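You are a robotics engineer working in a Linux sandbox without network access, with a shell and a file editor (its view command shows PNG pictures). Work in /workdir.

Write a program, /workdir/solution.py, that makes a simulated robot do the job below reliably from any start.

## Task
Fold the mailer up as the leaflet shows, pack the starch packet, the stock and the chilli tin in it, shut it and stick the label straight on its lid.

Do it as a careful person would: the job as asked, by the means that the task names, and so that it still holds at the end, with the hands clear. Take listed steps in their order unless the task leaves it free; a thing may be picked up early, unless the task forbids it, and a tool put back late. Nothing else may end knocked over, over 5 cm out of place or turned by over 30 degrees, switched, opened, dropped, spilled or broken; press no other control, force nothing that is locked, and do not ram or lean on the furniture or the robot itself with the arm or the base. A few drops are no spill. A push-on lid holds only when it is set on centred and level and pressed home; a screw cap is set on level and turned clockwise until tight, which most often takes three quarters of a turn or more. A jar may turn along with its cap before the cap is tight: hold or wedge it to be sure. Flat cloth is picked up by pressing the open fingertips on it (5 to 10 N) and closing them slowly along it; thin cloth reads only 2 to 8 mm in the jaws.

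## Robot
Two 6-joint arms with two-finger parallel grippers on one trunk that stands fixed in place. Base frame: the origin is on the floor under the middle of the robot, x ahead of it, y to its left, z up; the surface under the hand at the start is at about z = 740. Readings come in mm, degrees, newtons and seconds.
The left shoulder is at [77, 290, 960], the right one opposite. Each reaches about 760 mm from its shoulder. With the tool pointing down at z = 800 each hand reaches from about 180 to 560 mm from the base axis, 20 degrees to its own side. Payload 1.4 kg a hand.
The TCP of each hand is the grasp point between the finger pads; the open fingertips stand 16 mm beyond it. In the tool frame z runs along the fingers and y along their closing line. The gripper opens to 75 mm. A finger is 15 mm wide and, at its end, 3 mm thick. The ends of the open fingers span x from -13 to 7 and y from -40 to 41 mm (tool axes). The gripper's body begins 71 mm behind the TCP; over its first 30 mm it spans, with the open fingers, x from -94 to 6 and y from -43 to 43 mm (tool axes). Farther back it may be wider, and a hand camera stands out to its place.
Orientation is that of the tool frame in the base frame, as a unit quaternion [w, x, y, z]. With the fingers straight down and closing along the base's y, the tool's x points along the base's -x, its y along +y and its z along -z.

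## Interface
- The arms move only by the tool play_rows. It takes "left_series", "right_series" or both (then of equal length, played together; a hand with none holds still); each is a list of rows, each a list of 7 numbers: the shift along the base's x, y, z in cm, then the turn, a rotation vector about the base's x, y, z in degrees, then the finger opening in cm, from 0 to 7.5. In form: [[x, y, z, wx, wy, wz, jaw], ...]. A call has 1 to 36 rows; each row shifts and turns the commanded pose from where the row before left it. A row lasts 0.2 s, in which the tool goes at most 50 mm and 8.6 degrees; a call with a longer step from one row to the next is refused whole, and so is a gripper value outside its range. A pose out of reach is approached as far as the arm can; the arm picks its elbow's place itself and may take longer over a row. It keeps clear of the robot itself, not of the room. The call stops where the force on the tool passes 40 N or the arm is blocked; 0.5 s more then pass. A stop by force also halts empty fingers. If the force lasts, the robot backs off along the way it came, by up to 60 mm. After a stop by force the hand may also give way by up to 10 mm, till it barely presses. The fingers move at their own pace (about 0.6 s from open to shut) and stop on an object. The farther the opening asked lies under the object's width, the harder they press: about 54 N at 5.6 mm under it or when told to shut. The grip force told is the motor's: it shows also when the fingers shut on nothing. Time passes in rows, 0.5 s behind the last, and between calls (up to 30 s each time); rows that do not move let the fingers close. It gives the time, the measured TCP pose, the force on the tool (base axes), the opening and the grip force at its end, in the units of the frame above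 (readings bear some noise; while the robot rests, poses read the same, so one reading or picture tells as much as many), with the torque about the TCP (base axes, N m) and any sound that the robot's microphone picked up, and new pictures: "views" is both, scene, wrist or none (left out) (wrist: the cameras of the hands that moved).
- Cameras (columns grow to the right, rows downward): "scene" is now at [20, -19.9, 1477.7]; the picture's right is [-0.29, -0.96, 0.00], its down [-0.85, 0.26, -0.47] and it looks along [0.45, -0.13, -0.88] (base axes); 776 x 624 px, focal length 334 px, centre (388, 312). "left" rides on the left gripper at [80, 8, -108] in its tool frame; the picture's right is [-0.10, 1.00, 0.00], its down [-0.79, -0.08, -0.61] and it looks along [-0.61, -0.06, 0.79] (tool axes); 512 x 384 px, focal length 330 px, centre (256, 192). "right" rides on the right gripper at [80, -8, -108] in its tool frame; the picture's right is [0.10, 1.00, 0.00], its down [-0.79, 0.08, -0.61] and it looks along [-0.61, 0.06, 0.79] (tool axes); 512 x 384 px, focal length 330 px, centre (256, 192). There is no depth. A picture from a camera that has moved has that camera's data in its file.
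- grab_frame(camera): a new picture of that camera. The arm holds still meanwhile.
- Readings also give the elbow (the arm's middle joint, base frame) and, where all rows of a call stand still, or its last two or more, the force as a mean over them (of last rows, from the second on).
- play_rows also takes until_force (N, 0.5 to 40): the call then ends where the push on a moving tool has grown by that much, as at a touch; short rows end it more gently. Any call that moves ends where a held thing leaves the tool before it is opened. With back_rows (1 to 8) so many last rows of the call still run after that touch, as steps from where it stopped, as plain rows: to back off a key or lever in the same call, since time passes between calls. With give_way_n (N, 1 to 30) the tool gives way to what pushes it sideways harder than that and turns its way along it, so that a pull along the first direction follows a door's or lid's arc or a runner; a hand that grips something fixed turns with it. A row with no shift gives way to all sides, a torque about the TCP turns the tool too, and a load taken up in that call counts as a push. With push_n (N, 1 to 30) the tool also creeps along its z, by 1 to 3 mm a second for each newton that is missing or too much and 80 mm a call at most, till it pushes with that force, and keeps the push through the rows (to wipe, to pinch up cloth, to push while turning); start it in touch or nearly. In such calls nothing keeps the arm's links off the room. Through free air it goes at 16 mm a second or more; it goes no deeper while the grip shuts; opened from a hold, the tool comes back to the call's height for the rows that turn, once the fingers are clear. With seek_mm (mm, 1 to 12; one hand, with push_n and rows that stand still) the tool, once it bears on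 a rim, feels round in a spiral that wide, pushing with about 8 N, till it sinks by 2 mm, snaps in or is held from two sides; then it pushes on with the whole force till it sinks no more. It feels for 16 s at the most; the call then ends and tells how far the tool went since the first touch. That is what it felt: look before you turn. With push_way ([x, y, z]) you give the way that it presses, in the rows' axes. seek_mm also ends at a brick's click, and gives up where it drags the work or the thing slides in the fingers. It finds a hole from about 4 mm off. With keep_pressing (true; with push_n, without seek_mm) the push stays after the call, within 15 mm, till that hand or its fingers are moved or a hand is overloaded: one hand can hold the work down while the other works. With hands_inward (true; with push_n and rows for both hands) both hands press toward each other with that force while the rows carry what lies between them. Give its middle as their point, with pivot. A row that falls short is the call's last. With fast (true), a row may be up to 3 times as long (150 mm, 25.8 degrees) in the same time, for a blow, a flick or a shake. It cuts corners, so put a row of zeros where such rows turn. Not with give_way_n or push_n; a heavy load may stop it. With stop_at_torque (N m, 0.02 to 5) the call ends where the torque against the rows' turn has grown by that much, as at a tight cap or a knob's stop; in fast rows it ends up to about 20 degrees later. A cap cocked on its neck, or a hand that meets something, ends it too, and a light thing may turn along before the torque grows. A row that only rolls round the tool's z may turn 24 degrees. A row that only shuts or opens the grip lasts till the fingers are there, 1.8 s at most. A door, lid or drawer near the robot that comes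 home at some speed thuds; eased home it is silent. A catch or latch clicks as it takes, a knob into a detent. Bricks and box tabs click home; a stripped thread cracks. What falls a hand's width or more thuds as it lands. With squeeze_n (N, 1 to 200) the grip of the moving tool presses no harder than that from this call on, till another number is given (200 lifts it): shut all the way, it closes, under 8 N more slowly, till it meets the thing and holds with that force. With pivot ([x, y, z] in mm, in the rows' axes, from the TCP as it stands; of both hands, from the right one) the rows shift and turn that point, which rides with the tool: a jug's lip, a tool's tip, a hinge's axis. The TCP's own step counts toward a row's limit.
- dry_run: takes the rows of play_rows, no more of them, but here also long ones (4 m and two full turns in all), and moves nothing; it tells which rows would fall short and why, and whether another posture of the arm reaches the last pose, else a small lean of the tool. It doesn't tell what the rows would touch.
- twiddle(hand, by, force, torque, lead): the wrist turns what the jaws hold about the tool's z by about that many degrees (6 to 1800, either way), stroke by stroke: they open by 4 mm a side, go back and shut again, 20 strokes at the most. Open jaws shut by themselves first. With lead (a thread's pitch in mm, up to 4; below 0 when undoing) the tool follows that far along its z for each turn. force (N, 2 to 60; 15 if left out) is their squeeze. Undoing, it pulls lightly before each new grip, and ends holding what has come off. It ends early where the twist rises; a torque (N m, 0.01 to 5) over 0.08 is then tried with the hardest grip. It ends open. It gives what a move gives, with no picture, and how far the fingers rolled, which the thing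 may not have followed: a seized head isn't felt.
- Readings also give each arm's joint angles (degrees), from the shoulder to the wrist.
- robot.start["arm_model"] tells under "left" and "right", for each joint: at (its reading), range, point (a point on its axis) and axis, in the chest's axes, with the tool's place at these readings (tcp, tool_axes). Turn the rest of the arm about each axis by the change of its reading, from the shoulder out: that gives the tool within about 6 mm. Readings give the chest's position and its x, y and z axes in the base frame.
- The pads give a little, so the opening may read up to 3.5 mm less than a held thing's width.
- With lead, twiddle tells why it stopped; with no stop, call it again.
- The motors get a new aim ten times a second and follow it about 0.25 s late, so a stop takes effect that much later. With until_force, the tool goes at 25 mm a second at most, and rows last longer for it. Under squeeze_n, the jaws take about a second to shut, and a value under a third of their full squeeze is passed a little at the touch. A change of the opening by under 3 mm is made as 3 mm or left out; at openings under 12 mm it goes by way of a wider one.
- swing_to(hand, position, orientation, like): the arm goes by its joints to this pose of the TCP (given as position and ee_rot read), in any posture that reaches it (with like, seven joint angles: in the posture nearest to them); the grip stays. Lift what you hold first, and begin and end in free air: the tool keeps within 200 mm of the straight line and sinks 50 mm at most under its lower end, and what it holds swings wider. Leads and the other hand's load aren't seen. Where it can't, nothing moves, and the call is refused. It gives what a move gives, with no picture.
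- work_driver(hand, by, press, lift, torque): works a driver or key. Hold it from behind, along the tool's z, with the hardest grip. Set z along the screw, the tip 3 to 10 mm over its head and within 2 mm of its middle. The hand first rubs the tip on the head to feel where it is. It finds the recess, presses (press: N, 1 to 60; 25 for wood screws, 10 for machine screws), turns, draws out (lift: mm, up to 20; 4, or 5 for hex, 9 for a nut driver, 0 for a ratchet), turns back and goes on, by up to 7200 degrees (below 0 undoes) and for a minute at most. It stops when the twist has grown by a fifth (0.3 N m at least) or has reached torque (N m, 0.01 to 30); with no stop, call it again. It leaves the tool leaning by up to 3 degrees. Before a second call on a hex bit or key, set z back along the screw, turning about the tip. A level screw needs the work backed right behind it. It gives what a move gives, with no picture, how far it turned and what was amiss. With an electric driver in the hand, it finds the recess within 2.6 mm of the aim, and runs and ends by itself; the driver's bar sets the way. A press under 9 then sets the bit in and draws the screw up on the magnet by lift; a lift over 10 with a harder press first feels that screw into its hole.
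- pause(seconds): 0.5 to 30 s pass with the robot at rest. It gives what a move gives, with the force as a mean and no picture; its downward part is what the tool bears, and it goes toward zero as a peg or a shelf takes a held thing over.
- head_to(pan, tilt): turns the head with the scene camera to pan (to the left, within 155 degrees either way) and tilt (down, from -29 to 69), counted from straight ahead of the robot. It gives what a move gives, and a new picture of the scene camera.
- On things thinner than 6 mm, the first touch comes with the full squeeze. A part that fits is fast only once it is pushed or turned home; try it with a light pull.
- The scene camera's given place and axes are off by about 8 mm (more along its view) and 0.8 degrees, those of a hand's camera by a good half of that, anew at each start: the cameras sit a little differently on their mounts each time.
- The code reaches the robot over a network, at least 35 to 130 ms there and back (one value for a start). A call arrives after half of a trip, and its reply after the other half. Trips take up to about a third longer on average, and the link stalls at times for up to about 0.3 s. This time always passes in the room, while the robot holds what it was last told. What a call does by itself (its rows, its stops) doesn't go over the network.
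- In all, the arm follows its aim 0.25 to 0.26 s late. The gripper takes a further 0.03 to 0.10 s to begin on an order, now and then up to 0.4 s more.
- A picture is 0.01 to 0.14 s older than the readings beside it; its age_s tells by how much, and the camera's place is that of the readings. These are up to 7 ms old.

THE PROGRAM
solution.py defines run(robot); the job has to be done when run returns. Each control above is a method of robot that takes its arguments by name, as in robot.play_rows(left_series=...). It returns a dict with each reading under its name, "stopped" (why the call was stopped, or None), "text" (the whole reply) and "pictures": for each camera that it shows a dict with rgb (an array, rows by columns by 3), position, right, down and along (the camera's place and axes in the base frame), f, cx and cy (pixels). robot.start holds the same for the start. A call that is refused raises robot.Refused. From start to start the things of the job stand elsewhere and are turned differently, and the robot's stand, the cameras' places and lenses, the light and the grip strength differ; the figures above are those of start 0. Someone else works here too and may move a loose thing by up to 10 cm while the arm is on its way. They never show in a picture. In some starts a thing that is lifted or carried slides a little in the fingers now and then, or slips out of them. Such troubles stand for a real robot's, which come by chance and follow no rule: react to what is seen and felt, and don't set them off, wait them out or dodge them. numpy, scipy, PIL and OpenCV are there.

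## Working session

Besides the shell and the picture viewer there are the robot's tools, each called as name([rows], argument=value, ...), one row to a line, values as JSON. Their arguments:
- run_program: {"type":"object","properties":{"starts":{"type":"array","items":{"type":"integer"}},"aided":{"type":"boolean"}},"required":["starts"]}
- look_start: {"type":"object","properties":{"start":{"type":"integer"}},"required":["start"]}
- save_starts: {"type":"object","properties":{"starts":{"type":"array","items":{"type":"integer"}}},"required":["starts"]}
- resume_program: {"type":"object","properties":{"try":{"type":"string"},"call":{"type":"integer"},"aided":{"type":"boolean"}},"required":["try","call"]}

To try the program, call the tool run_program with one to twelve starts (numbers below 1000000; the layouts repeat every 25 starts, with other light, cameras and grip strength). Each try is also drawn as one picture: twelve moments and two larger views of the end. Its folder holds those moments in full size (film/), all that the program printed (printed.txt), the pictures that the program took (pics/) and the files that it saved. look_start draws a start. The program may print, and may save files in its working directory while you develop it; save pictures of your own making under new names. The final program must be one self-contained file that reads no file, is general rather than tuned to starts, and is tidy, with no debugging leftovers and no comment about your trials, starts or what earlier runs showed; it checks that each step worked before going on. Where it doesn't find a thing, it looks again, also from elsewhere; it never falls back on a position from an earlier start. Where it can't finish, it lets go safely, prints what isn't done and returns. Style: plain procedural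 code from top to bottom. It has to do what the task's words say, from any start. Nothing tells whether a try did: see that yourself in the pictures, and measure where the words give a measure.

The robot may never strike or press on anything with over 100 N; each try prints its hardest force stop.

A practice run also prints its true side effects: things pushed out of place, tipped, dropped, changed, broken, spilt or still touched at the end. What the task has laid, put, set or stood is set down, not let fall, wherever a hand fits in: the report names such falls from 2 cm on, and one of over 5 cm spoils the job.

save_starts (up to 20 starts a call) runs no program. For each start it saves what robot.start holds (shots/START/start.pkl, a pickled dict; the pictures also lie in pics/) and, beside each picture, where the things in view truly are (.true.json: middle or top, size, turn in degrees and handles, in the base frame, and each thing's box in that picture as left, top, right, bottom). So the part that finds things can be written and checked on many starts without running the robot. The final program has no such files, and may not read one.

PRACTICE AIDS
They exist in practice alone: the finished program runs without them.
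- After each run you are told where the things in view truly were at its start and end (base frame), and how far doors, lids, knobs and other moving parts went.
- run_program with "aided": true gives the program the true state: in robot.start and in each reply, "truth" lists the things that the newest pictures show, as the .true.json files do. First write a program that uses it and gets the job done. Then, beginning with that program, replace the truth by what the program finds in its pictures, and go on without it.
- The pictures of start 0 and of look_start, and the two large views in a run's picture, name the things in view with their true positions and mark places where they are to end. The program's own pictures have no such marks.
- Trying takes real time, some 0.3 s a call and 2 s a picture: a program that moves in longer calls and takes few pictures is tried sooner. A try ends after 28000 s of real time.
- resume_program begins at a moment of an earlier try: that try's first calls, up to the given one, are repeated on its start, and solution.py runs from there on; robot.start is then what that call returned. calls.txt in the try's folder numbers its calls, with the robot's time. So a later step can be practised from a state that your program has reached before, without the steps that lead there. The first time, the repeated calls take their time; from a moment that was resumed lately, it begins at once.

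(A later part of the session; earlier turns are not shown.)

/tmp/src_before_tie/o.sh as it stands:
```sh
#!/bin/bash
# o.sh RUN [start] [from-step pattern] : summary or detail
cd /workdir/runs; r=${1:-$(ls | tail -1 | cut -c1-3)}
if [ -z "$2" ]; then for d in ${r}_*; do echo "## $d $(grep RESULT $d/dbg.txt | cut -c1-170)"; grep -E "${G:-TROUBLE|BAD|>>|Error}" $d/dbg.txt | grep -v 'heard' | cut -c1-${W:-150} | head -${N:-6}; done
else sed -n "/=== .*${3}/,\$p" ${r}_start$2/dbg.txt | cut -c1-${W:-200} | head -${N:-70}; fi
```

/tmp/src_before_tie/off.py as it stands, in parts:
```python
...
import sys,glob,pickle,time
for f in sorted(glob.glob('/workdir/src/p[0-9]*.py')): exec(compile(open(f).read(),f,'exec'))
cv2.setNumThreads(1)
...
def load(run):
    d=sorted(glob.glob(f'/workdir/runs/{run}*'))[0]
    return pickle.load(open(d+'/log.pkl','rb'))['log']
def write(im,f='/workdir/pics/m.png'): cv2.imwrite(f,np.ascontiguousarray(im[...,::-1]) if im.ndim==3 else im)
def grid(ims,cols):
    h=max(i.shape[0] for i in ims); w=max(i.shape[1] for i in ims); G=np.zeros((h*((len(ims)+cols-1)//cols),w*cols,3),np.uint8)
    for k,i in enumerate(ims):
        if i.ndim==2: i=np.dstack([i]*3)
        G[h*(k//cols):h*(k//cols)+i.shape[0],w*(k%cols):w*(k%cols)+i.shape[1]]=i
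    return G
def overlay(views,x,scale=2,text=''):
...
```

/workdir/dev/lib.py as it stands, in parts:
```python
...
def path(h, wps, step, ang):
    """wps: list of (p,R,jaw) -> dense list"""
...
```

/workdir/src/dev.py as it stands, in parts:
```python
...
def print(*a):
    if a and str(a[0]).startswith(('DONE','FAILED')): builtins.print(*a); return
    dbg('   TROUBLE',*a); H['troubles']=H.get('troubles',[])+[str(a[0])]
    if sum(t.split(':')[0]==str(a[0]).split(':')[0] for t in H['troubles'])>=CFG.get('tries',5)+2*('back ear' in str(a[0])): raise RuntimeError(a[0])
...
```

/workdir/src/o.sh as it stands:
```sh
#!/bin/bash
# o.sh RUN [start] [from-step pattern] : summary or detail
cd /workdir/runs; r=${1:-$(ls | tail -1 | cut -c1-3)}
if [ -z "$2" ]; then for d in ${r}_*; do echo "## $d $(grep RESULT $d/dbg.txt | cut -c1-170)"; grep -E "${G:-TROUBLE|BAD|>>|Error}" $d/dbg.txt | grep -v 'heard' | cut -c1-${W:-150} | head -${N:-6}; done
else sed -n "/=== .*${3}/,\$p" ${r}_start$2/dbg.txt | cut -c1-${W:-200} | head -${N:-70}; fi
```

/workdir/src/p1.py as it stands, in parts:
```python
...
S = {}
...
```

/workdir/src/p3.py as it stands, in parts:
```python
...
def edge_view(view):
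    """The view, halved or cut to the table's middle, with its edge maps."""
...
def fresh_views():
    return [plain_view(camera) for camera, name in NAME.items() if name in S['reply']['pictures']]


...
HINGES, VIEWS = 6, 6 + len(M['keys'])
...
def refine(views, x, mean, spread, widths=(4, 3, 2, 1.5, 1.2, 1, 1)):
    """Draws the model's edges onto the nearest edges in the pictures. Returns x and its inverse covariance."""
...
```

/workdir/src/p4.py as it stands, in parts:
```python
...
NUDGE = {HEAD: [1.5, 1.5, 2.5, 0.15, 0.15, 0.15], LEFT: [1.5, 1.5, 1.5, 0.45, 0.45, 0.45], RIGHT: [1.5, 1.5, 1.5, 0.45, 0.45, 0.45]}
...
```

```bash
cd /workdir && N=8 W=150 src/o.sh 095; N=40 W=170 src/o.sh 095 200 "shut the lid" | sed -E 's/ (sta|sto|chi)\[[^]]*\]//g'
```

```text
## 095_start200 RESULT FAILED shut the lid: RuntimeError('shut the lid: stopped in row 17 (left hand): the force on the tool passed its limit at 40 N (the readings are from after the sto
   VISION BAD q=0.40 at [ 386. -113.   -0.] err[ 0.2  2.8 -0.2] RO-16 1.2s
   VISION BAD q=0.56 at [ 406. -114.    2.] err[3.9 0.7 0.5] RO-16 0.6s
   VISION BAD q=0.65 at [ 407. -115.    2.] err[4.4 0.6 0.2] RO-16 0.7s
   VISION BAD q=0.73 at [ 408. -115.    2.] err[ 4.7  0.4 -0.1] RO-15 1.7s
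   VISION BAD q=0.69 at [ 407. -114.    2.] err[3.7 0.8 0.1] LT-13 LI+11 RO-5 1.0s
   VISION BAD q=0.67 at [368. -55.   1.] err[3.3 1.1 0.1] LT-9 LI+13 1.0s
   VISION BAD q=0.70 at [368. -56.   1.] err[3.8 0.3 0.1] LT-8 LI+12 0.6s
   VISION BAD q=0.51 at [385.  -7.   3.] err[2.6 0.5 0. ] TK+14 LT-7 LI+8 0.7s
## 095_start201 RESULT FAILED pack the stock: RuntimeError('pack the stock: a hand is held back')
   VISION BAD q=0.76 at [406.  67.  -0.] err[ 1.2  0.8 -0.1] LT-12 LI-6 1.6s
   VISION BAD q=0.78 at [374. -23.   1.] err[ 1.7 -0.8  0.5] LT-9 RT-12 RI+21 1.0s
   VISION BAD q=0.54 at [371. -28.   0.] err[-1.3 -5.6 -0.5] LT-9 RT-11 RI+20 0.5s
   VISION BAD q=0.75 at [374. -24.   1.] err[2.1 0.  0.8] LT-10 RT-10 RI+21 0.8s
   TROUBLE pack the stock: stopped in row 5 (left hand): the force on the tool passed its limit at 40 N (the readings are from after the stop); the co
   VISION BAD q=0.75 at [374. -23.   2.] err[1.5 0.7 0.9] LT-10 RT-10 RI+21 1.1s
   TROUBLE pack the stock: stopped in row 5 (left hand): the force on the tool passed its limit at 40 N (the readings are from after the stop); the co
   VISION BAD q=0.76 at [374. -23.   1.] err[2.  0.6 0.8] LT-11 RT-9 RI+21 1.0s
## 095_start202 RESULT DONE
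   VISION BAD q=0.72 at [416. -23.   1.] err[ 1.  -1.4 -0.2] LT-20 RO-5 1.1s
   VISION BAD q=0.73 at [408.  65.  -0.] err[ 0.7  0.1 -0.1] LT-21 0.6s
   VISION BAD q=0.81 at [412.  66.  -0.] err[-0.3  0.   0.2] LT-22 0.9s
   VISION BAD q=0.74 at [369. -25.   1.] err[ 1.2 -1.1  0.2] LT-18 LI+6 RI+6 0.6s
   VISION BAD q=0.61 at [368. -26.   1.] err[ 1.1 -1.5  0.7] LT-14 LI+9 RI+6 0.6s
   VISION BAD q=0.71 at [370. -26.   1.] err[ 1.5 -1.3  0.3] LT-10 LI+14 0.6s
   VISION BAD q=0.66 at [373. -26.   1.] err[ 5.1 -1.9  0.4] LT-10 LI+14 0.3s
   VISION BAD q=0.75 at [372. -31.   1.] err[ 1.7 -1.3  0.6] LT-9 LI+14 0.9s
## 095_start203 RESULT DONE
   TROUBLE fold the left back ear: a back ear does not fold
   TROUBLE fold the right back ear: a back ear does not fold
   VISION BAD q=0.54 at [389.  27.  -1.] err[ 1.2  1.  -0.5] RO-16 1.2s
   VISION BAD q=0.61 at [423.  26.  -1.] err[ 3.2  0.2 -0.2] RO-15 0.6s
   VISION BAD q=0.61 at [423.  26.  -1.] err[ 2.9  0.9 -0.2] RO-14 0.6s
   VISION BAD q=0.69 at [422.  24.  -1.] err[ 3.  -0.4 -0.4] RO-13 1.8s
## 095_start204 RESULT DONE
   TROUBLE fold the left back ear: a back ear does not fold
   VISION BAD q=0.65 at [400. -90.   3.] err[ 2.   0.2 -0.3] LT+42 RO-7 1.6s
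   VISION BAD q=0.64 at [399. -90.   3.] err[ 0.1 -0.1 -0.6] LT+45 LI-58 1.0s
   VISION BAD q=0.64 at [403.  25.  -1.] err[ 1.9 -1.3 -0.9] LT+46 LI-60 0.5s
   VISION BAD q=0.69 at [406.  25.   0.] err[ 0.5 -1.7 -0.1] LT+45 LI-60 0.9s
   VISION BAD q=0.66 at [371. -20.   0.] err[ 0.7  0.2 -0.7] LT+47 LI-62 0.7s
   VISION BAD q=0.43 at [368. -21.   0.] err[-2.1 -1.  -1. ] LT+49 LI-61 RI+5 0.6s
   VISION BAD q=0.62 at [370. -21.   1.] err[ 1.6  1.9 -0.1] LT+49 LI-62 0.8s
## 095_start205 RESULT DONE
   TROUBLE fold the left side wall: a hand is held back
   VISION BAD q=0.75 at [ 419. -125.    5.] err[ 1.1 -0.7  0.6] LI+25 RO-11 2.1s
## 095_start206 RESULT DONE
   VISION BAD q=0.78 at [417.   9.   0.] err[ 2.1 -2.4  0.1] LT-26 1.0s
   VISION BAD q=0.76 at [406.  64.  -0.] err[ 0.9 -1.7 -0.4] LT-26 LI-6 0.6s
   VISION BAD q=0.82 at [407.  66.   0.] err[ 1.1 -0.1 -0. ] LT-27 LI-6 1.3s
   VISION BAD q=0.77 at [375. -26.   0.] err[ 2.1 -1.6  0.2] LT-24 LI-6 RI+6 0.9s
   VISION BAD q=0.53 at [373. -27.   0.] err[-0.1 -2.5 -0. ] LT-25 RI+6 0.4s
   VISION BAD q=0.76 at [375. -26.   0.] err[ 2.4 -2.2  0.3] LT-23 LI-6 RI+6 0.5s
   VISION BAD q=0.68 at [376. -25.   1.] err[ 3.3 -0.4  0.5] LT-21 LI-7 0.4s
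   VISION BAD q=0.75 at [375. -25.   1.] err[ 2.3 -0.9  0.5] LT-20 LI-5 0.6s
## 095_start207 RESULT DONE
## 095_start208 RESULT FAILED shut the lid: RuntimeError('shut the lid: stopped in row 16 (left hand): the arm was blocked (forearm on something outside); the commanded pose is now the m
   TROUBLE fold the right back ear: a back ear does not fold
   VISION BAD q=0.44 at [377.  -8.   4.] err[-4.1 -1.3  0.7] TK-22 LO+7 1.2s
   TROUBLE shut the lid: the tuck flap misses the mailer
   >> left hand out of reach, approached as far as the arm can row 14 (row 14: the arm would meet the robot's body; short by 6.0 mm and 2.0 degrees)
   >> left hand out of reach, approached as far as the arm can row 1 (row 1: the arm would meet the robot's body; short by 21.0 mm and 8.0 degrees)
   TROUBLE shut the lid: a pose is out of reach
   >> left hand out of reach, approached as far as the arm can row 4 (row 4: the arm would meet the robot's body; short by 12.0 mm and 0.0 degrees)
   >> left hand out of reach, approached as far as the arm can row 1 (row 1: the arm would meet the robot's body; short by 24.0 mm and 1.0 degrees)
## 095_start209 RESULT DONE
   TROUBLE fold the left side wall: the left side does not stay up
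   TROUBLE fold the left side wall: the left side does not stay up
   TROUBLE pack the stock: the stock has been moved
   VISION BAD q=0.52 at [377.  -9.   3.] err[-1.8 -0.2  0.1] LID-6 TK+13 LFE-5 LBE-6 1.0s
## 095_start210 RESULT FAILED pack the starch packet: RuntimeError('pack the starch packet: a hand is held back')
   VISION BAD q=0.52 at [418. -14.  -1.] err[ 0.9 -1.  -0.3] LT-7 LI+14 1.3s
   VISION BAD q=0.51 at [369. -23.   1.] err[ 2.  -0.5 -0.3] LT-7 LI+12 RT-10 RI+16 0.9s
   TROUBLE pack the starch packet: the starch packet has been moved
   >> left hand out of reach, approached as far as the arm can row 7 (row 7: joint 6 at its end (1 is at the shoulder); short by 12.0 mm and 1.0 degre
   VISION BAD q=0.48 at [369. -22.   1.] err[ 1.3 -0.4 -0.3] LT-6 LI+11 RT-10 RI+16 1.6s
   TROUBLE pack the starch packet: a hand is held back
   VISION BAD q=0.50 at [369. -24.   1.] err[ 2.  -1.5 -0.2] LT-7 LI+10 RT-9 RI+16 1.2s
   TROUBLE pack the starch packet: a hand is held back
## 095_start211 RESULT FAILED pack the starch packet: RuntimeError('pack the starch packet: stopped in row 4 (left hand): the force on the tool passed its limit at 40 N (the readings are
   TROUBLE pack the starch packet: stopped in row 4 (left hand): the force on the tool passed its limit at 41 N (the readings are from after the stop)
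   TROUBLE pack the starch packet: stopped in row 5 (left hand): the force on the tool passed its limit at 40 N (the readings are from after the stop)
   TROUBLE pack the starch packet: stopped in row 4 (left hand): the force on the tool passed its limit at 40 N (the readings are from after the stop)
RESULT FAILED pack the starch packet: RuntimeError('pack the starch packet: stopped in row 4 (left hand): the force on the tool passed its limit at 40
=== shut the lid: call 269 t=795.5
#270 shut_lid/fold_tuck_under:1527 L[13 67 115]e[-1 2 1]F[1 3 8]w6.5/54 R[0 -198 280]e[-1 1 0]F[-3 0 -1]w70 M[-2 -1 0] LID=44 LT=89.5
   see q=0.53 at [387.  -8.   3.] err[ 3.2  0.5 -0.2] TK+5 LT-8 LI+7 0.6s
#271 shut_lid/fold_tuck_under:1531 R[-33 -38 192]e[-1 1 -3]F[0 1 2]w70 M[-3 0 0]
#272 shut_lid/fold_tuck_under:1532 R[-29 -39 166]e[-2 0 3]F[-1 0 3]w70 M[-3 0 0] TK=47
#273 fold_tuck_under/push:1523 L[9 66 113]e[-5 1 -1]F[2 1 7]w6.5/54 R[-20 -40 132]e[-8 -2 -1]F[-5 -1 4]w60 M[-2 -1 1] LID=48 TK=99
   see q=0.51 at [389.  -9.   4.] err[ 3.8  0.6 -0.2] LI+11 0.5s
#274 fold_tuck_under/push:1523 L[10 67 111]e[-3 1 -3]F[-1 1 5]w6.5/54 R[-23 -40 119]e[-5 0 3]F[-3 -1 6]w51 M[-3 -1 0] TK=109
   see q=0.47 at [390.  -8.   4.] err[ 4.1  0.9 -0.1] LT-5 LI+11 0.8s
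#275 shut_lid:1546 L[-23 151 154]e[2 0 0]F[2 -1 -3]w44 M[0 0 -1] LW=103
   see q=0.52 at [394.  -5.   3.] err[3.9 2.9 0.3] LO+7 0.5s
#276 shut_lid:1549 R[-37 -39 91]e[-1 2 3]F[0 0 4]w51 M[-2 -2 0] LID=67 TK=104 LT=88.9 RT=91.3 RI=88.2
#277 shut_lid:1550 R[-51 -40 105]e[4 -2 1]F[0 -1 0]w72 M[-4 -3 0] LI=90.7
   VISION BAD q=0.29 at [388.  -5.   3.] err[-2.3  2.9  0. ] TK-23 LO+8 LI+11 3.5s
   TROUBLE shut the lid: the tuck flap misses the mailer
#278 recover/withdraw:787 L[-40 203 178]e[2 1 0]F[0 0 -1]w44 M[2 -3 0]
#279 recover/withdraw:789 L[-40 203 178]e[3 1 0]F[0 0 -1]w44 M[2 -3 0]
#280 recover/withdraw:787 R[-52 -70 159]e[1 -1 2]F[0 0 -1]w72 M[2 -3 0]
#281 recover/withdraw:789 R[-52 -70 159]e[1 -1 2]F[0 -1 0]w72 M[2 -3 0]
#282 recover/look:658 L[-51 218 179]e[1 0 -1]F[-1 1 -1]w50 R[-51 -213 182]e[1 -1 2]F[-4 0 -1]w50 M[2 -3 0]
   see q=0.47 at [392.  -7.   2.] err[ 2.2  1.1 -0.3] TK-10 LO+8 LT-5 LI+11 RO+6 1.2s
#283 hold_side_wall/hold_wall:1076 R[-9 -107 110]e[0 2 0]F[0 0 2]w44 M[-2 -1 0]
#284 hold_side_wall/hold_wall:1077 L[-60 205 179]e[2 0 -1]F[-2 0 0]w50 R[-7 -113 71]e[16 9 29]F[-4 -2 18]w6.8/54 M[10 14 1] LID=91 TK=88 RO=90 RT=94.0 RI=86.4 sta[10 -61 
#285 hold_wall/hold:740 R[-11 -115 65]e[12 7 23]F[-3 -2 28]w6.8/54 M[10 14 1]
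#286 hold_lid/carry:816 L[-68 203 179]e[2 0 -1]F[-2 1 0]w50 R[-11 -109 72]e[35 5 30]F[1 -2 11]w6.8/54 M[11 14 -1]
#287 hold_lid/hold:740 R[-14 -112 68]e[33 3 26]F[-2 -4 23]w6.8/55 M[33 7 2]
#288 hold_lid/look:658 L[-76 209 181]e[0 -1 1]F[4 -1 0]w50 M[33 7 2]
   TROUBLE shut the lid: the mailer is not to be seen
#289 recover/withdraw:789 L[-77 209 181]e[0 0 0]F[2 0 0]w50 M[33 7 2]
#290 recover/hold_on:746 R[-14 -111 68]e[33 3 26]F[-2 -4 24]w6.8/54 M[33 7 2]
#291 recover/look:658 L[-77 212 180]e[-1 1 0]F[0 0 1]w50 M[33 7 2]
   see q=0.48 at [404.  13.   2.] err[ 1.   5.9 -0.1] TK+6 LI+10 1.3s
#292 hold_lid/carry:816 R[-41 -110 71]e[43 16 29]F[2 -1 13]w6.8/54 M[-1 -6 0] RO=90 RT=93.3
#293 hold_lid/hold:740 R[-45 -112 67]e[39 13 25]F[1 -2 22]w6.8/54 M[33 7 2]
#294 hold_lid/look:658 L[-78 212 179]e[-2 1 -1]F[-1 1 0]w50 M[33 7 2]
   VISION BAD q=0.44 at [383.   9.  -3.] err[-19.8   2.2  -4.9] TK+6 LI+11 0.6s
#295 hold_lid/squeeze_wing:1439 L[-30 247 69]e[13 63 13]F[0 1 2]w56 R[-36 -109 73]e[48 16 31]F[2 -1 2]w6.8/54 M[20 -2 5]
   STOPPED stopped in row 17 (left hand): the force on the tool passed its limit at 40 N (the readings are from after the stop); the commanded pose is now the measured on
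   >> left hand out of reach, approached as far as the arm can row 17 (row 17: joint 4 at its end (1 is at the shoulder); short by 10.0 mm and 2.0 degrees)
   TROUBLE shut the lid: stopped in row 17 (left hand): the force on the tool passed its limit at 40 N (the readings are from after the stop); the commanded pose is now t
```

```bash
cd /workdir && grep -c TROUBLE runs/095_*/dbg.txt | tr '\n' ' '; echo; grep -h TROUBLE runs/095_start20[2-79]/dbg.txt | cut -c1-120; N=12 W=190 src/o.sh 095 208 "shut the lid" | sed -E 's/ (sta|sto|chi)\[[^]]*\]//g' | tail -5; cat > /tmp/ob.py <<'EOF'
import sys; sys.path.insert(0,'/workdir/src')
from off import *
ims=[]
for a in sys.argv[1:]:
    run,n=a.split(':'); L=load(run); e=[e for e in L if e['n']==int(n)][0]; o=e['observe']; S.update(o['S']); S['reply']=e['r']
    V=[edge_view(v) for v in fresh_views()]; x=np.r_[o['x'],np.zeros(6*len(V))]
    sp=np.r_[np.full(VIEWS,1e-3),*[NUDGE[v['camera']] for v in V]]; x=refine(V,x,x,sp)[0]
    ims+=overlay(V,x,2,a)
write(grid(ims,3))
EOF
python3 /tmp/ob.py 095_start200:277 095_start208:$(grep -B2 "tuck flap misses" runs/095_start208/dbg.txt | head -1 | cut -d' ' -f1 | tr -d '#')
```

```text
runs/095_start200/dbg.txt:3 runs/095_start201/dbg.txt:3 runs/095_start202/dbg.txt:0 runs/095_start203/dbg.txt:2 runs/095_start204/dbg.txt:1 runs/095_start205/dbg.txt:1 runs/095_start206/dbg.txt:1 runs/095_start207/dbg.txt:0 runs/095_start208/dbg.txt:4 runs/095_start209/dbg.txt:3 runs/095_start210/dbg.txt:3 runs/095_start211/dbg.txt:3 
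   TROUBLE fold the left back ear: a back ear does not fold
   TROUBLE fold the right back ear: a back ear does not fold
   TROUBLE fold the left back ear: a back ear does not fold
   TROUBLE fold the left side wall: a hand is held back
   TROUBLE lay the label on the lid: stopped in row 4 (right hand): the force on the tool passed its limit at 40 N (the 
   TROUBLE fold the left side wall: the left side does not stay up
   TROUBLE fold the left side wall: the left side does not stay up
   TROUBLE pack the stock: the stock has been moved
#290 fold_tuck_under/push:1523 L[11 65 111]e[-2 2 -6]F[-1 2 5]w6.8/60 R[-22 -40 118]e[-3 1 3]F[-1 0 6]w52 M[-2 1 0] TK=112
   see q=0.60 at [383.  -7.   4.] err[ 3.6  0.2 -0.4]  0.8s
#291 shut_lid:1546 L[-21 149 152]e[-2 0 -3]F[0 -1 -2]w44 M[-2 1 0] LI=90.7 LW=103
   see q=0.64 at [386.  -6.   4.] err[ 4.   0.8 -0.7] LO+7 0.7s
#292 shut_lid:1549 R[-36 -40 89]e[-3 0 1]F[-2 -2 7]w51 M[-4 -1 1] LID=69 TK=108
```

View /workdir/pics/m.png

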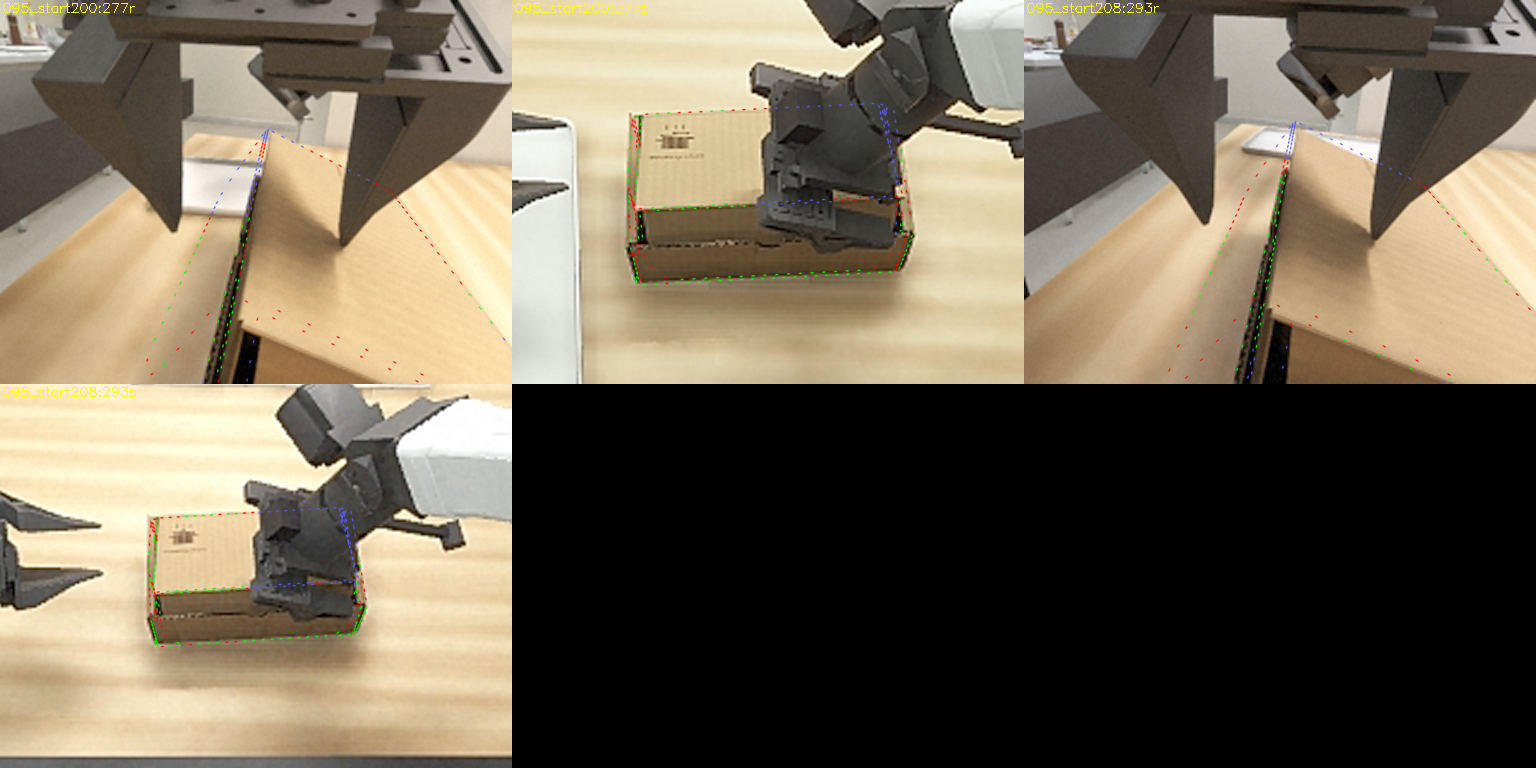

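```bash
cd /workdir && N=22 W=210 src/o.sh 095 201 "pack the stock" | grep -v -E "see q|VISION"; N=16 W=210 src/o.sh 095 211 "pack the starch" | grep -v -E "see q|VISION";  N=30 W=210 src/o.sh 095 210 "pack the starch" | grep -v -E "see q|VISION"
```

```text
=== pack the stock: call 193 t=554.7
#194 pack:1370 L[-33 291 153]e[4 1 3]F[1 -2 1]w72 M[-2 0 -1]
#195 close_in/seek:1303 L[-123 422 240]e[4 2 0]F[-3 -3 -2]w72 M[-2 0 -1]
#196 pack/close_in:1315 L[128 546 91]e[-1 4 23]F[3 -1 11]w72 M[-2 0 -1]
#197 pack:1373 L[141 547 66]e[2 42 37]F[-6 -4 20]w72 M[-2 0 -1]
#198 pack:1375 L[147 520 28]e[6 26 20]F[1 1 1]w72 M[-2 0 -1] sto[136 493 14 12 0]
   STOPPED stopped in row 5 (left hand): the force on the tool passed its limit at 40 N (the readings are from after the stop); the commanded pose is now the measured one
   TROUBLE pack the stock: stopped in row 5 (left hand): the force on the tool passed its limit at 40 N (the readings are from after the stop); the commanded pose is now the measured one
#199 recover/withdraw:787 L[139 531 77]e[-1 -10 -7]F[0 -2 -2]w72 M[-2 0 -1]
#200 recover/withdraw:789 L[138 536 147]e[-1 -5 -8]F[1 0 -1]w72 M[-2 0 -1]
#201 recover/withdraw:789 R[-55 -217 180]e[0 0 0]F[0 0 0]w49 M[-2 0 -1]
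#202 recover/look:658 L[-49 211 179]e[2 -3 -1]F[1 0 -1]w50 R[-46 -216 179]e[-1 0 -1]F[-1 0 -1]w49 M[-2 0 -1]
#203 pack:1370 L[-36 290 148]e[2 0 -2]F[3 -1 1]w72 M[-2 -1 -1]
#204 close_in/seek:1303 L[-129 421 237]e[-1 0 -3]F[0 0 -1]w72 M[-2 -1 -1]
#205 pack/close_in:1315 L[124 548 91]e[-1 4 23]F[2 0 12]w63 M[-2 -1 -1]
#206 pack:1373 L[137 548 68]e[1 41 39]F[-4 -3 21]w63 M[-2 -1 -1]
#207 pack:1375 L[147 527 27]e[9 30 19]F[3 3 2]w63 M[-2 -1 -1] sto[133 496 14 11 0]
   STOPPED stopped in row 5 (left hand): the force on the tool passed its limit at 40 N (the readings are from after the stop); the commanded pose is now the measured one
   TROUBLE pack the stock: stopped in row 5 (left hand): the force on the tool passed its limit at 40 N (the readings are from after the stop); the commanded pose is now the measured one
#208 recover/withdraw:787 L[138 532 76]e[-2 -15 -7]F[-1 -2 -2]w63 M[-2 -1 -1]
#209 recover/withdraw:789 L[139 542 147]e[-1 -5 -7]F[5 4 0]w63 M[-2 -1 -1]
=== pack the starch packet: call 193 t=535.4
#194 pack:1370 L[-32 292 152]e[0 0 2]F[3 -2 0]w72 M[-1 -1 0]
#195 close_in/seek:1303 L[-124 421 240]e[-1 -1 0]F[0 -1 -1]w72 M[-1 -1 0]
#196 pack/close_in:1315 L[7 406 87]e[1 7 19]F[-2 -4 15]w72 M[-1 -1 0]
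#197 pack:1373 L[17 423 53]e[17 62 23]F[-10 -4 33]w72 M[-1 -1 0]
#198 pack:1375 L[13 442 50]e[14 92 42]F[0 0 1]w72 M[-1 -1 0]
   STOPPED stopped in row 4 (left hand): the force on the tool passed its limit at 41 N (the readings are from after the stop); the commanded pose is now the measured one
   TROUBLE pack the starch packet: stopped in row 4 (left hand): the force on the tool passed its limit at 41 N (the readings are from after the stop); the commanded pose is now the measured one
#199 recover/withdraw:787 L[15 433 105]e[5 -11 -4]F[1 0 -3]w72 M[-1 -1 0]
#200 recover/withdraw:789 L[15 434 149]e[5 -11 -5]F[0 0 -2]w72 M[-1 -1 0]
#201 recover/withdraw:789 R[-53 -211 180]e[0 0 0]F[0 0 0]w50 M[-1 -1 0]
#202 recover/look:658 L[-41 204 176]e[7 -12 -4]F[0 0 0]w49 R[-49 -213 180]e[0 0 0]F[-2 1 0]w50 M[-1 -1 0]
#203 pack:1370 L[-32 292 150]e[1 2 0]F[2 -2 0]w72 M[-2 -1 0]
#204 close_in/seek:1303 L[-122 424 238]e[1 2 -2]F[-2 -2 -2]w72 M[-2 -1 0]
#205 pack/close_in:1315 L[6 405 89]e[0 6 21]F[-2 -6 12]w63 M[-2 -1 0]
=== pack the starch packet: call 181 t=503.8
#182 pack:1370 L[-31 289 150]e[1 -1 0]F[4 -1 1]w72 M[-2 1 0]
#183 close_in/seek:1303 L[-123 418 238]e[-4 -1 -2]F[-1 -1 -2]w72 M[-2 1 0]
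#184 pack/close_in:1315 L[133 430 87]e[1 6 19]F[2 -1 9]w72 M[-2 1 0]
#185 pack:1373 L[132 382 25]e[3 -2 -5]F[3 2 6]w72 M[-2 1 0] sta[156 361 14 -8 0]
   TROUBLE pack the starch packet: the starch packet has been moved
#186 recover/withdraw:787 L[139 391 44]e[3 -19 -34]F[0 -1 0]w72 M[-2 1 0] sta[160 356 14 -9 0]
   >> left hand out of reach, approached as far as the arm can row 7 (row 7: joint 6 at its end (1 is at the shoulder); short by 12.0 mm and 1.0 degrees)
#187 recover/withdraw:787 L[134 411 74]e[-2 1 -3]F[4 2 -1]w72 M[-2 1 0]
#188 recover/withdraw:789 L[136 413 156]e[0 2 1]F[6 2 1]w72 M[-2 1 0]
#189 recover/withdraw:789 R[-53 -217 180]e[-1 0 0]F[3 0 -1]w50 M[-2 1 0]
#190 recover/look:658 L[-47 216 184]e[0 1 4]F[4 0 1]w51 R[-51 -214 180]e[-1 1 0]F[-2 0 -1]w50 M[-2 1 0]
#191 pack:1370 L[-30 289 149]e[2 0 -1]F[2 -1 1]w72 M[-1 0 0]
#192 close_in/seek:1303 L[-120 420 236]e[-1 1 -4]F[-3 -2 -2]w72 M[-1 0 0]
#193 pack/close_in:1315 L[164 412 72]e[1 0 4]F[0 0 1]w63 M[-1 0 0]
#194 pack:1373 L[162 367 28]e[0 -1 -1]F[0 0 1]w63 M[-1 0 0]
#195 pack:1375 L[163 365 25]e[2 8 17]F[2 4 9]w62 M[-1 0 0]
   TROUBLE pack the starch packet: a hand is held back
#196 recover/withdraw:787 L[167 390 77]e[1 -1 -2]F[1 0 -1]w63 M[-1 0 0]
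#197 recover/withdraw:789 L[168 390 151]e[1 -1 -4]F[7 2 0]w63 M[-1 0 0]
#198 recover/withdraw:789 R[-50 -213 180]e[0 1 0]F[-2 0 -1]w50 M[-1 0 0]
#199 recover/look:658 L[-46 215 179]e[2 0 -1]F[3 0 0]w51 R[-49 -215 180]e[1 0 0]F[0 0 0]w50 M[-1 0 0]
#200 pack:1370 L[-33 287 151]e[0 -2 1]F[3 0 1]w72 M[-2 1 0]
#201 close_in/seek:1303 L[-120 418 239]e[-1 -2 -1]F[-1 -1 -2]w72 M[-2 1 0]
#202 pack/close_in:1315 L[164 411 69]e[-1 0 1]F[-6 -2 -1]w72 M[-2 1 0]
#203 pack:1373 L[163 367 29]e[1 -1 0]F[0 0 2]w72 M[-2 1 0]
#204 pack:1375 L[163 365 25]e[3 7 17]F[1 4 9]w72 M[-2 1 0]
   TROUBLE pack the starch packet: a hand is held back
```

```bash
cd /workdir && cat > /tmp/g1.py <<'EOF'
import sys; sys.path.insert(0,'/workdir/src')
from off import *
ims=[]
for run,ns in (('095_start201',(195,196,197)),('095_start211',(195,196,197)),('095_start210',(184,185,193,194))):
    L=load(run)
    for e in L:
        if e['n'] in ns:
            r=e['r']; print(run,e['n'],np.array(r['left_joint angles']),np.array(r['left_elbow']),np.array(r['left_position']),r['stopped'])
            if e['n']!=195 : ims.append(r['pictures']['left']['rgb'][::-1,::-1].copy())
write(grid([cv2.resize(i,None,fx=.75,fy=.75,interpolation=cv2.INTER_AREA) for i in ims],4))
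EOF
python3 /tmp/g1.py
```

```text
095_start201 195 [-20.5  -3.5   0.  103.8  81.8  92.3 -21.1] [  64.1  301.1 1223.9] [ 245.   393.2 1000.8] None
095_start201 196 [ -29.7   58.9    0.    46.8   81.6   69.2 -109.2] [ 274.   421.9 1096.1] [488.7 521.1 844.1] None
095_start201 197 [ -26.5   59.1    0.    51.5   72.2   75.4 -102.6] [ 280.   409.7 1096.1] [502.6 520.5 820.1] None
095_start211 195 [-24.8  -5.4   0.  105.   80.1  87.3 -23.3] [  56.   297.8 1223. ] [ 244.5  395.7 1000.1] None
095_start211 196 [ -21.1   21.3    0.   109.9   56.7   65.7 -110.1] [ 167.8  341.9 1206.1] [371.2 387.1 847.3] None
095_start211 197 [ -17.1   21.2    0.   118.6   39.    76.1 -102.4] [ 169.9  334.2 1206. ] [379.1 399.8 812.2] None
095_start210 184 [ -18.3   55.1    0.    55.1   84.2   67.  -116. ] [ 284.   374.  1110.9] [491.9 413.  843.1] None
095_start210 185 [ -14.6   55.4    0.    69.7   68.3   61.2 -114.4] [ 290.   359.8 1109.7] [491.4 366.1 781.2] None
095_start210 193 [ -16.5   59.4    0.    50.5   81.1   63.2 -114.9] [ 297.1  370.1 1094. ] [522.3 396.  827.6] None
095_start210 194 [ -11.1   62.2    0.    55.2   74.8   63.3 -109.9] [ 309.   349.2 1083.1] [520.7 351.9 784.3] None
```

View /workdir/pics/m.png

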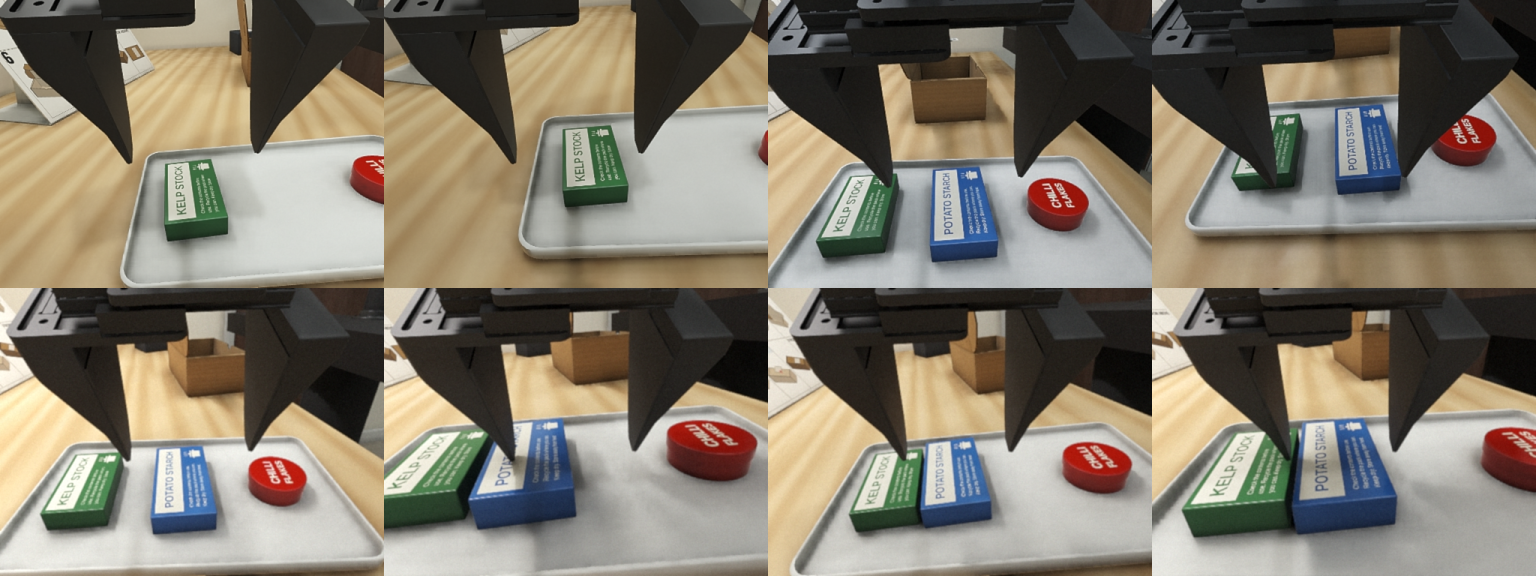

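View /workdir/runs/095_start211/film.png

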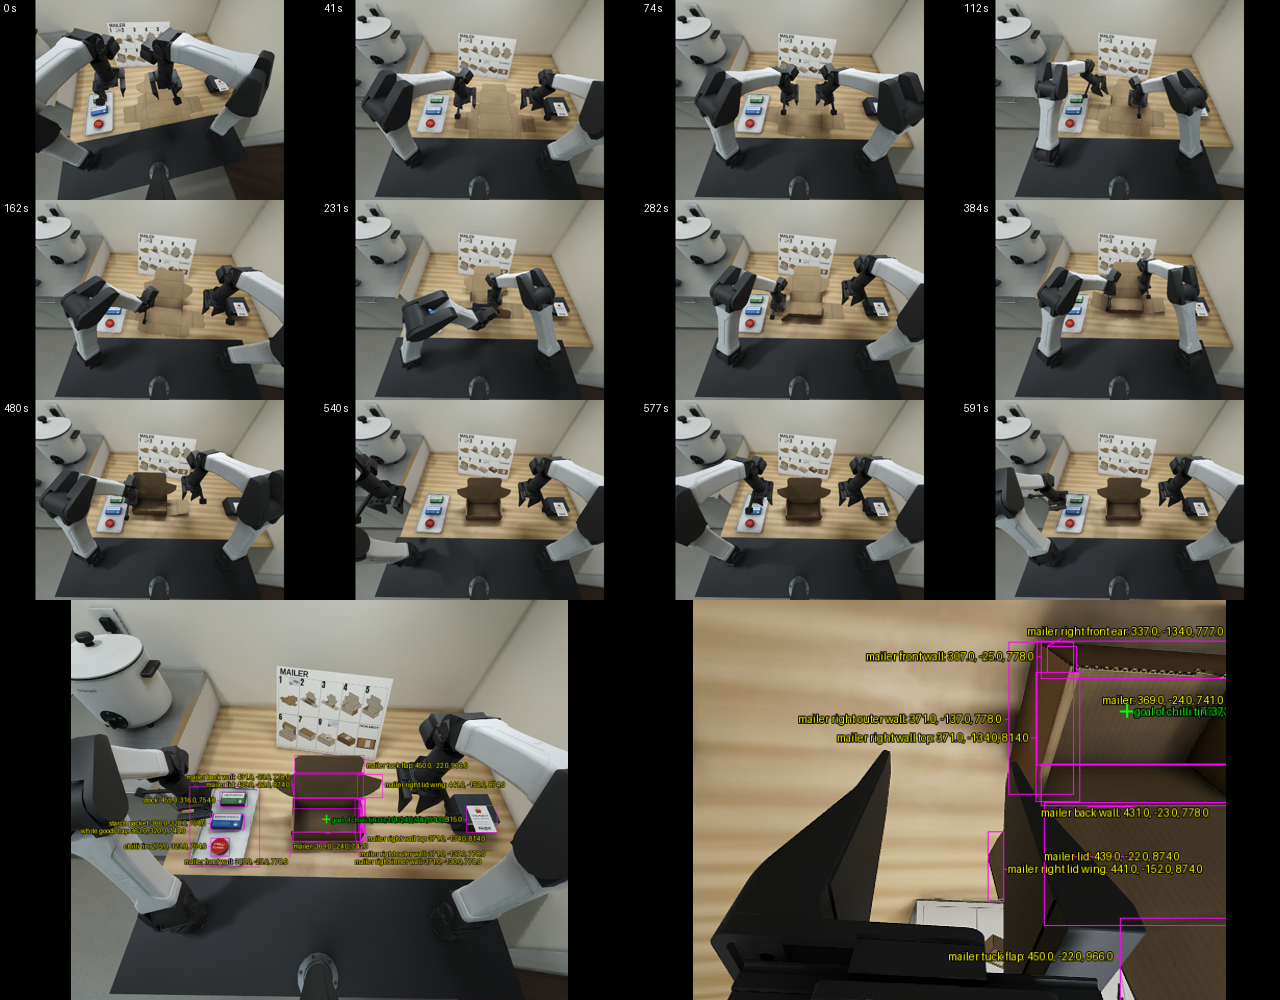

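```bash
cd /workdir && N=18 W=200 src/o.sh 095 206 "lay the label" | sed -E 's/ (sta|sto|chi)\[[^]]*\]//g'; N=42 W=200 src/o.sh 095 209 "left side wall"| sed -E 's/ (sta|sto|chi)\[[^]]*\]//g'
```

```text
=== lay the label on the lid: call 282 t=778.5
#283 close_in/seek:1303 R[-310 -255 241]e[0 1 1]F[0 0 -2]w70 M[-1 0 0]
#284 take_label/close_in:1315 R[-183 -271 130]e[0 0 0]F[-2 0 0]w70 M[-1 0 0]
#285 lay_label/take_label:1617 R[-183 -270 74]e[-2 -1 -1]F[-1 1 4]w34 M[-1 0 0]
#286 lay_label/take_label:1618 R[-150 -282 77]e[2 -1 1]F[-2 0 1]w34 M[-1 0 0]
#287 lay_label/take_label:1620 R[-153 -279 81]e[8 -2 4]F[0 1 2]w0.2 M[-1 0 0] lab[-127 -292 84 -24 0]
   STOPPED stopped in row 4 (right hand): the force on the tool passed its limit at 40 N (the readings are from after the stop); the commanded pose is now the measured one
   TROUBLE lay the label on the lid: stopped in row 4 (right hand): the force on the tool passed its limit at 40 N (the readings are from after the stop); the commanded pose is now the measured one
#288 recover/withdraw:789 L[17 67 188]e[0 0 0]F[0 0 0]w51 M[-1 0 0]
#289 recover/withdraw:787 R[-199 -260 114]e[0 0 -1]F[1 1 0]w36 M[-1 0 0] lab[-135 -290 75 -23 1]
#290 recover/withdraw:789 R[-200 -261 161]e[-1 -1 0]F[1 1 -2]w36 M[-1 0 0]
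#291 recover/look:658 L[-6 220 182]e[0 0 2]F[1 -1 1]w51 R[-92 -201 176]e[-2 1 -4]F[-3 0 -2]w51 M[-1 0 0]
   VISION BAD q=0.65 at [373. -16.  32.] err[0.1 0.2 0.6] TK+10 LT-20 1.3s
#292 close_in/seek:1303 R[-309 -255 242]e[1 0 2]F[2 0 0]w72 M[0 0 -1]
#293 take_label/close_in:1315 R[-188 -270 128]e[0 0 -2]F[-1 -1 2]w72 M[0 0 -1]
#294 lay_label/take_label:1617 R[-187 -265 73]e[-2 3 -2]F[-1 1 3]w34 M[0 0 -1]
#295 lay_label/take_label:1618 R[-155 -285 79]e[2 -4 4]F[-2 0 2]w34 M[0 0 -1]
#296 lay_label/take_label:1620 R[-164 -281 82]e[2 -4 5]F[2 0 -2]w0.2 M[0 0 -1] lab[-135 -290 84 -23 0]
=== fold the left side wall: call 98 t=292.1
#99 hold_by_side_panel/hold_down:751 L[-19 182 24]e[4 -1 -1]F[0 0 2]w47 M[-1 -1 0]
#100 hold_by_side_panel/hold_down:752 L[-25 183 3]e[-2 0 0]F[-1 0 2]w47 M[-1 -1 0]
#101 hold_down/hold:740 L[-28 183 -1]e[-4 0 -4]F[0 0 22]w47 M[-1 -1 0]
#102 release/let_go:777 R[-31 -184 79]e[1 -2 -3]F[0 0 -2]w47 M[-1 -1 0]
#103 crease_left_side/release:796 R[-32 -185 153]e[0 -4 -1]F[0 0 -2]w47 M[-1 -1 0]
#104 crease_left_side/hold_wall:1076 R[-64 -72 109]e[1 -4 -1]F[1 0 1]w44 M[-1 -1 0]
#105 crease_left_side/hold_wall:1077 R[-63 -69 42]e[2 0 0]F[0 0 1]w2.2 M[-1 -1 0]
#106 hold_wall/hold:740 R[-65 -67 41]e[0 1 -1]F[-1 -4 14]w2.2 M[-1 -1 0]
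#107 release/let_go:777 L[-33 185 82]e[-2 2 -1]F[0 -1 -1]w47 M[-1 -1 0]
#108 crease_left_side/release:796 L[-33 185 152]e[-3 2 -2]F[-1 0 -3]w47 M[-1 -1 0]
#109 crease_left_side/lift_side_panel:1105 L[-11 208 152]e[-2 2 -2]F[0 0 -2]w47 R[-59 -80 44]e[-17 -6 -15]F[4 4 -1]w2.2 M[-24 -23 0]t7 FW=88 RO=7
#110 crease_left_side/lift_side_panel:1106 L[44 328 123]e[-1 3 1]F[0 0 2]w65 M[-25 -23 0]t7
#111 crease_left_side/lift_side_panel:1108 L[42 237 122]e[-2 -3 1]F[1 2 -2]w65 M[-25 -23 0]t7
#112 crease_left_side/lift_side_panel:1110 L[31 182 70]e[-4 -6 0]F[0 0 1]w65 R[-60 -79 39]e[-14 -10 -3]F[-2 -5 17]w1.9 M[-18 -1 -1] RO=2
#113 fold_side_wall/crease_left_side:1121 L[27 126 77]e[-9 -11 1]F[0 0 2]w65 M[-18 -1 -1]
#114 fold_side_wall/crease_left_side:1122 L[34 287 168]e[0 -2 0]F[-3 -2 -1]w50 M[-18 -1 -1]
#115 crease_left_side/look:658 L[-38 212 180]e[-3 -4 0]F[-4 0 -1]w50 M[-18 -1 -1]
   see q=0.72 at [380.  10.  -3.] err[1.3 1.8 0.5]  1.3s
   TROUBLE fold the left side wall: the left side does not stay up
#116 recover/withdraw:789 L[-38 212 180]e[0 0 0]F[-2 1 0]w50 M[-1 -2 0]
#117 recover/hold_on:746 R[-60 -79 39]e[-14 -10 -3]F[-2 -3 13]w1.9 M[-1 -2 0]
#118 recover/look:658 L[-49 217 180]e[2 0 0]F[3 -1 0]w50 M[-1 -2 0]
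   see q=0.68 at [380.  11.  -3.] err[1.4 2.6 0.5]  1.6s
#119 hold_by_side_panel/hold_down:751 L[-27 182 24]e[-1 -1 -1]F[1 0 1]w46 M[-1 -2 0]
#120 hold_by_side_panel/hold_down:752 L[-25 183 3]e[0 -1 0]F[0 0 0]w46 M[-1 -2 0]
#121 hold_down/hold:740 L[-28 183 -1]e[-3 0 -4]F[1 -1 22]w46 M[-1 -2 0]
#122 release/let_go:777 R[-50 -69 118]e[2 1 -4]F[1 0 -1]w36 M[-1 -2 0]
#123 crease_left_side/release:796 R[-49 -68 152]e[3 2 -2]F[3 3 -1]w36 M[-1 -2 0]
#124 crease_left_side/hold_wall:1076 R[-60 -69 110]e[3 0 0]F[-1 0 1]w44 M[-1 -2 0]
#125 crease_left_side/hold_wall:1077 R[-63 -68 40]e[-1 0 -2]F[1 1 0]w1.9 M[-2 -3 0]
#126 hold_wall/hold:740 R[-64 -68 39]e[-2 0 -3]F[0 0 15]w1.9 M[-2 -3 0]
#127 release/let_go:777 L[-28 185 85]e[3 1 2]F[4 -1 -1]w46 M[-2 -2 0]
#128 crease_left_side/release:796 L[-29 186 154]e[2 2 0]F[1 0 -1]w46 M[-2 -2 0]
#129 crease_left_side/lift_side_panel:1105 L[-8 215 154]e[2 2 0]F[1 1 -2]w46 R[-59 -78 41]e[-18 -10 -17]F[3 4 -2]w2.2 M[-25 -30 0]t9 RO=10
#130 crease_left_side/lift_side_panel:1106 L[41 334 121]e[-1 1 -2]F[0 0 1]w64 M[-25 -30 0]t9 BW=29
#131 crease_left_side/lift_side_panel:1108 L[43 247 123]e[1 -1 2]F[3 2 -2]w64 M[-25 -30 0]t9
#132 crease_left_side/lift_side_panel:1110 L[36 189 73]e[-1 -3 3]F[1 1 0]w64 R[-62 -76 35]e[-17 -11 -7]F[-1 -5 16]w1.9 M[-19 -5 0] RO=3
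#133 fold_side_wall/crease_left_side:1121 L[31 133 80]e[-7 -8 3]F[0 1 1]w64 M[-19 -5 0]
#134 fold_side_wall/crease_left_side:1122 L[38 293 169]e[2 0 1]F[0 -1 -3]w50 M[-19 -5 0]
#135 crease_left_side/look:658 L[-30 220 181]e[3 0 1]F[-4 1 -2]w50 M[-19 -5 0]
   see q=0.68 at [361.   7.  -3.] err[ 0.8  1.2 -0.2]  1.3s
```

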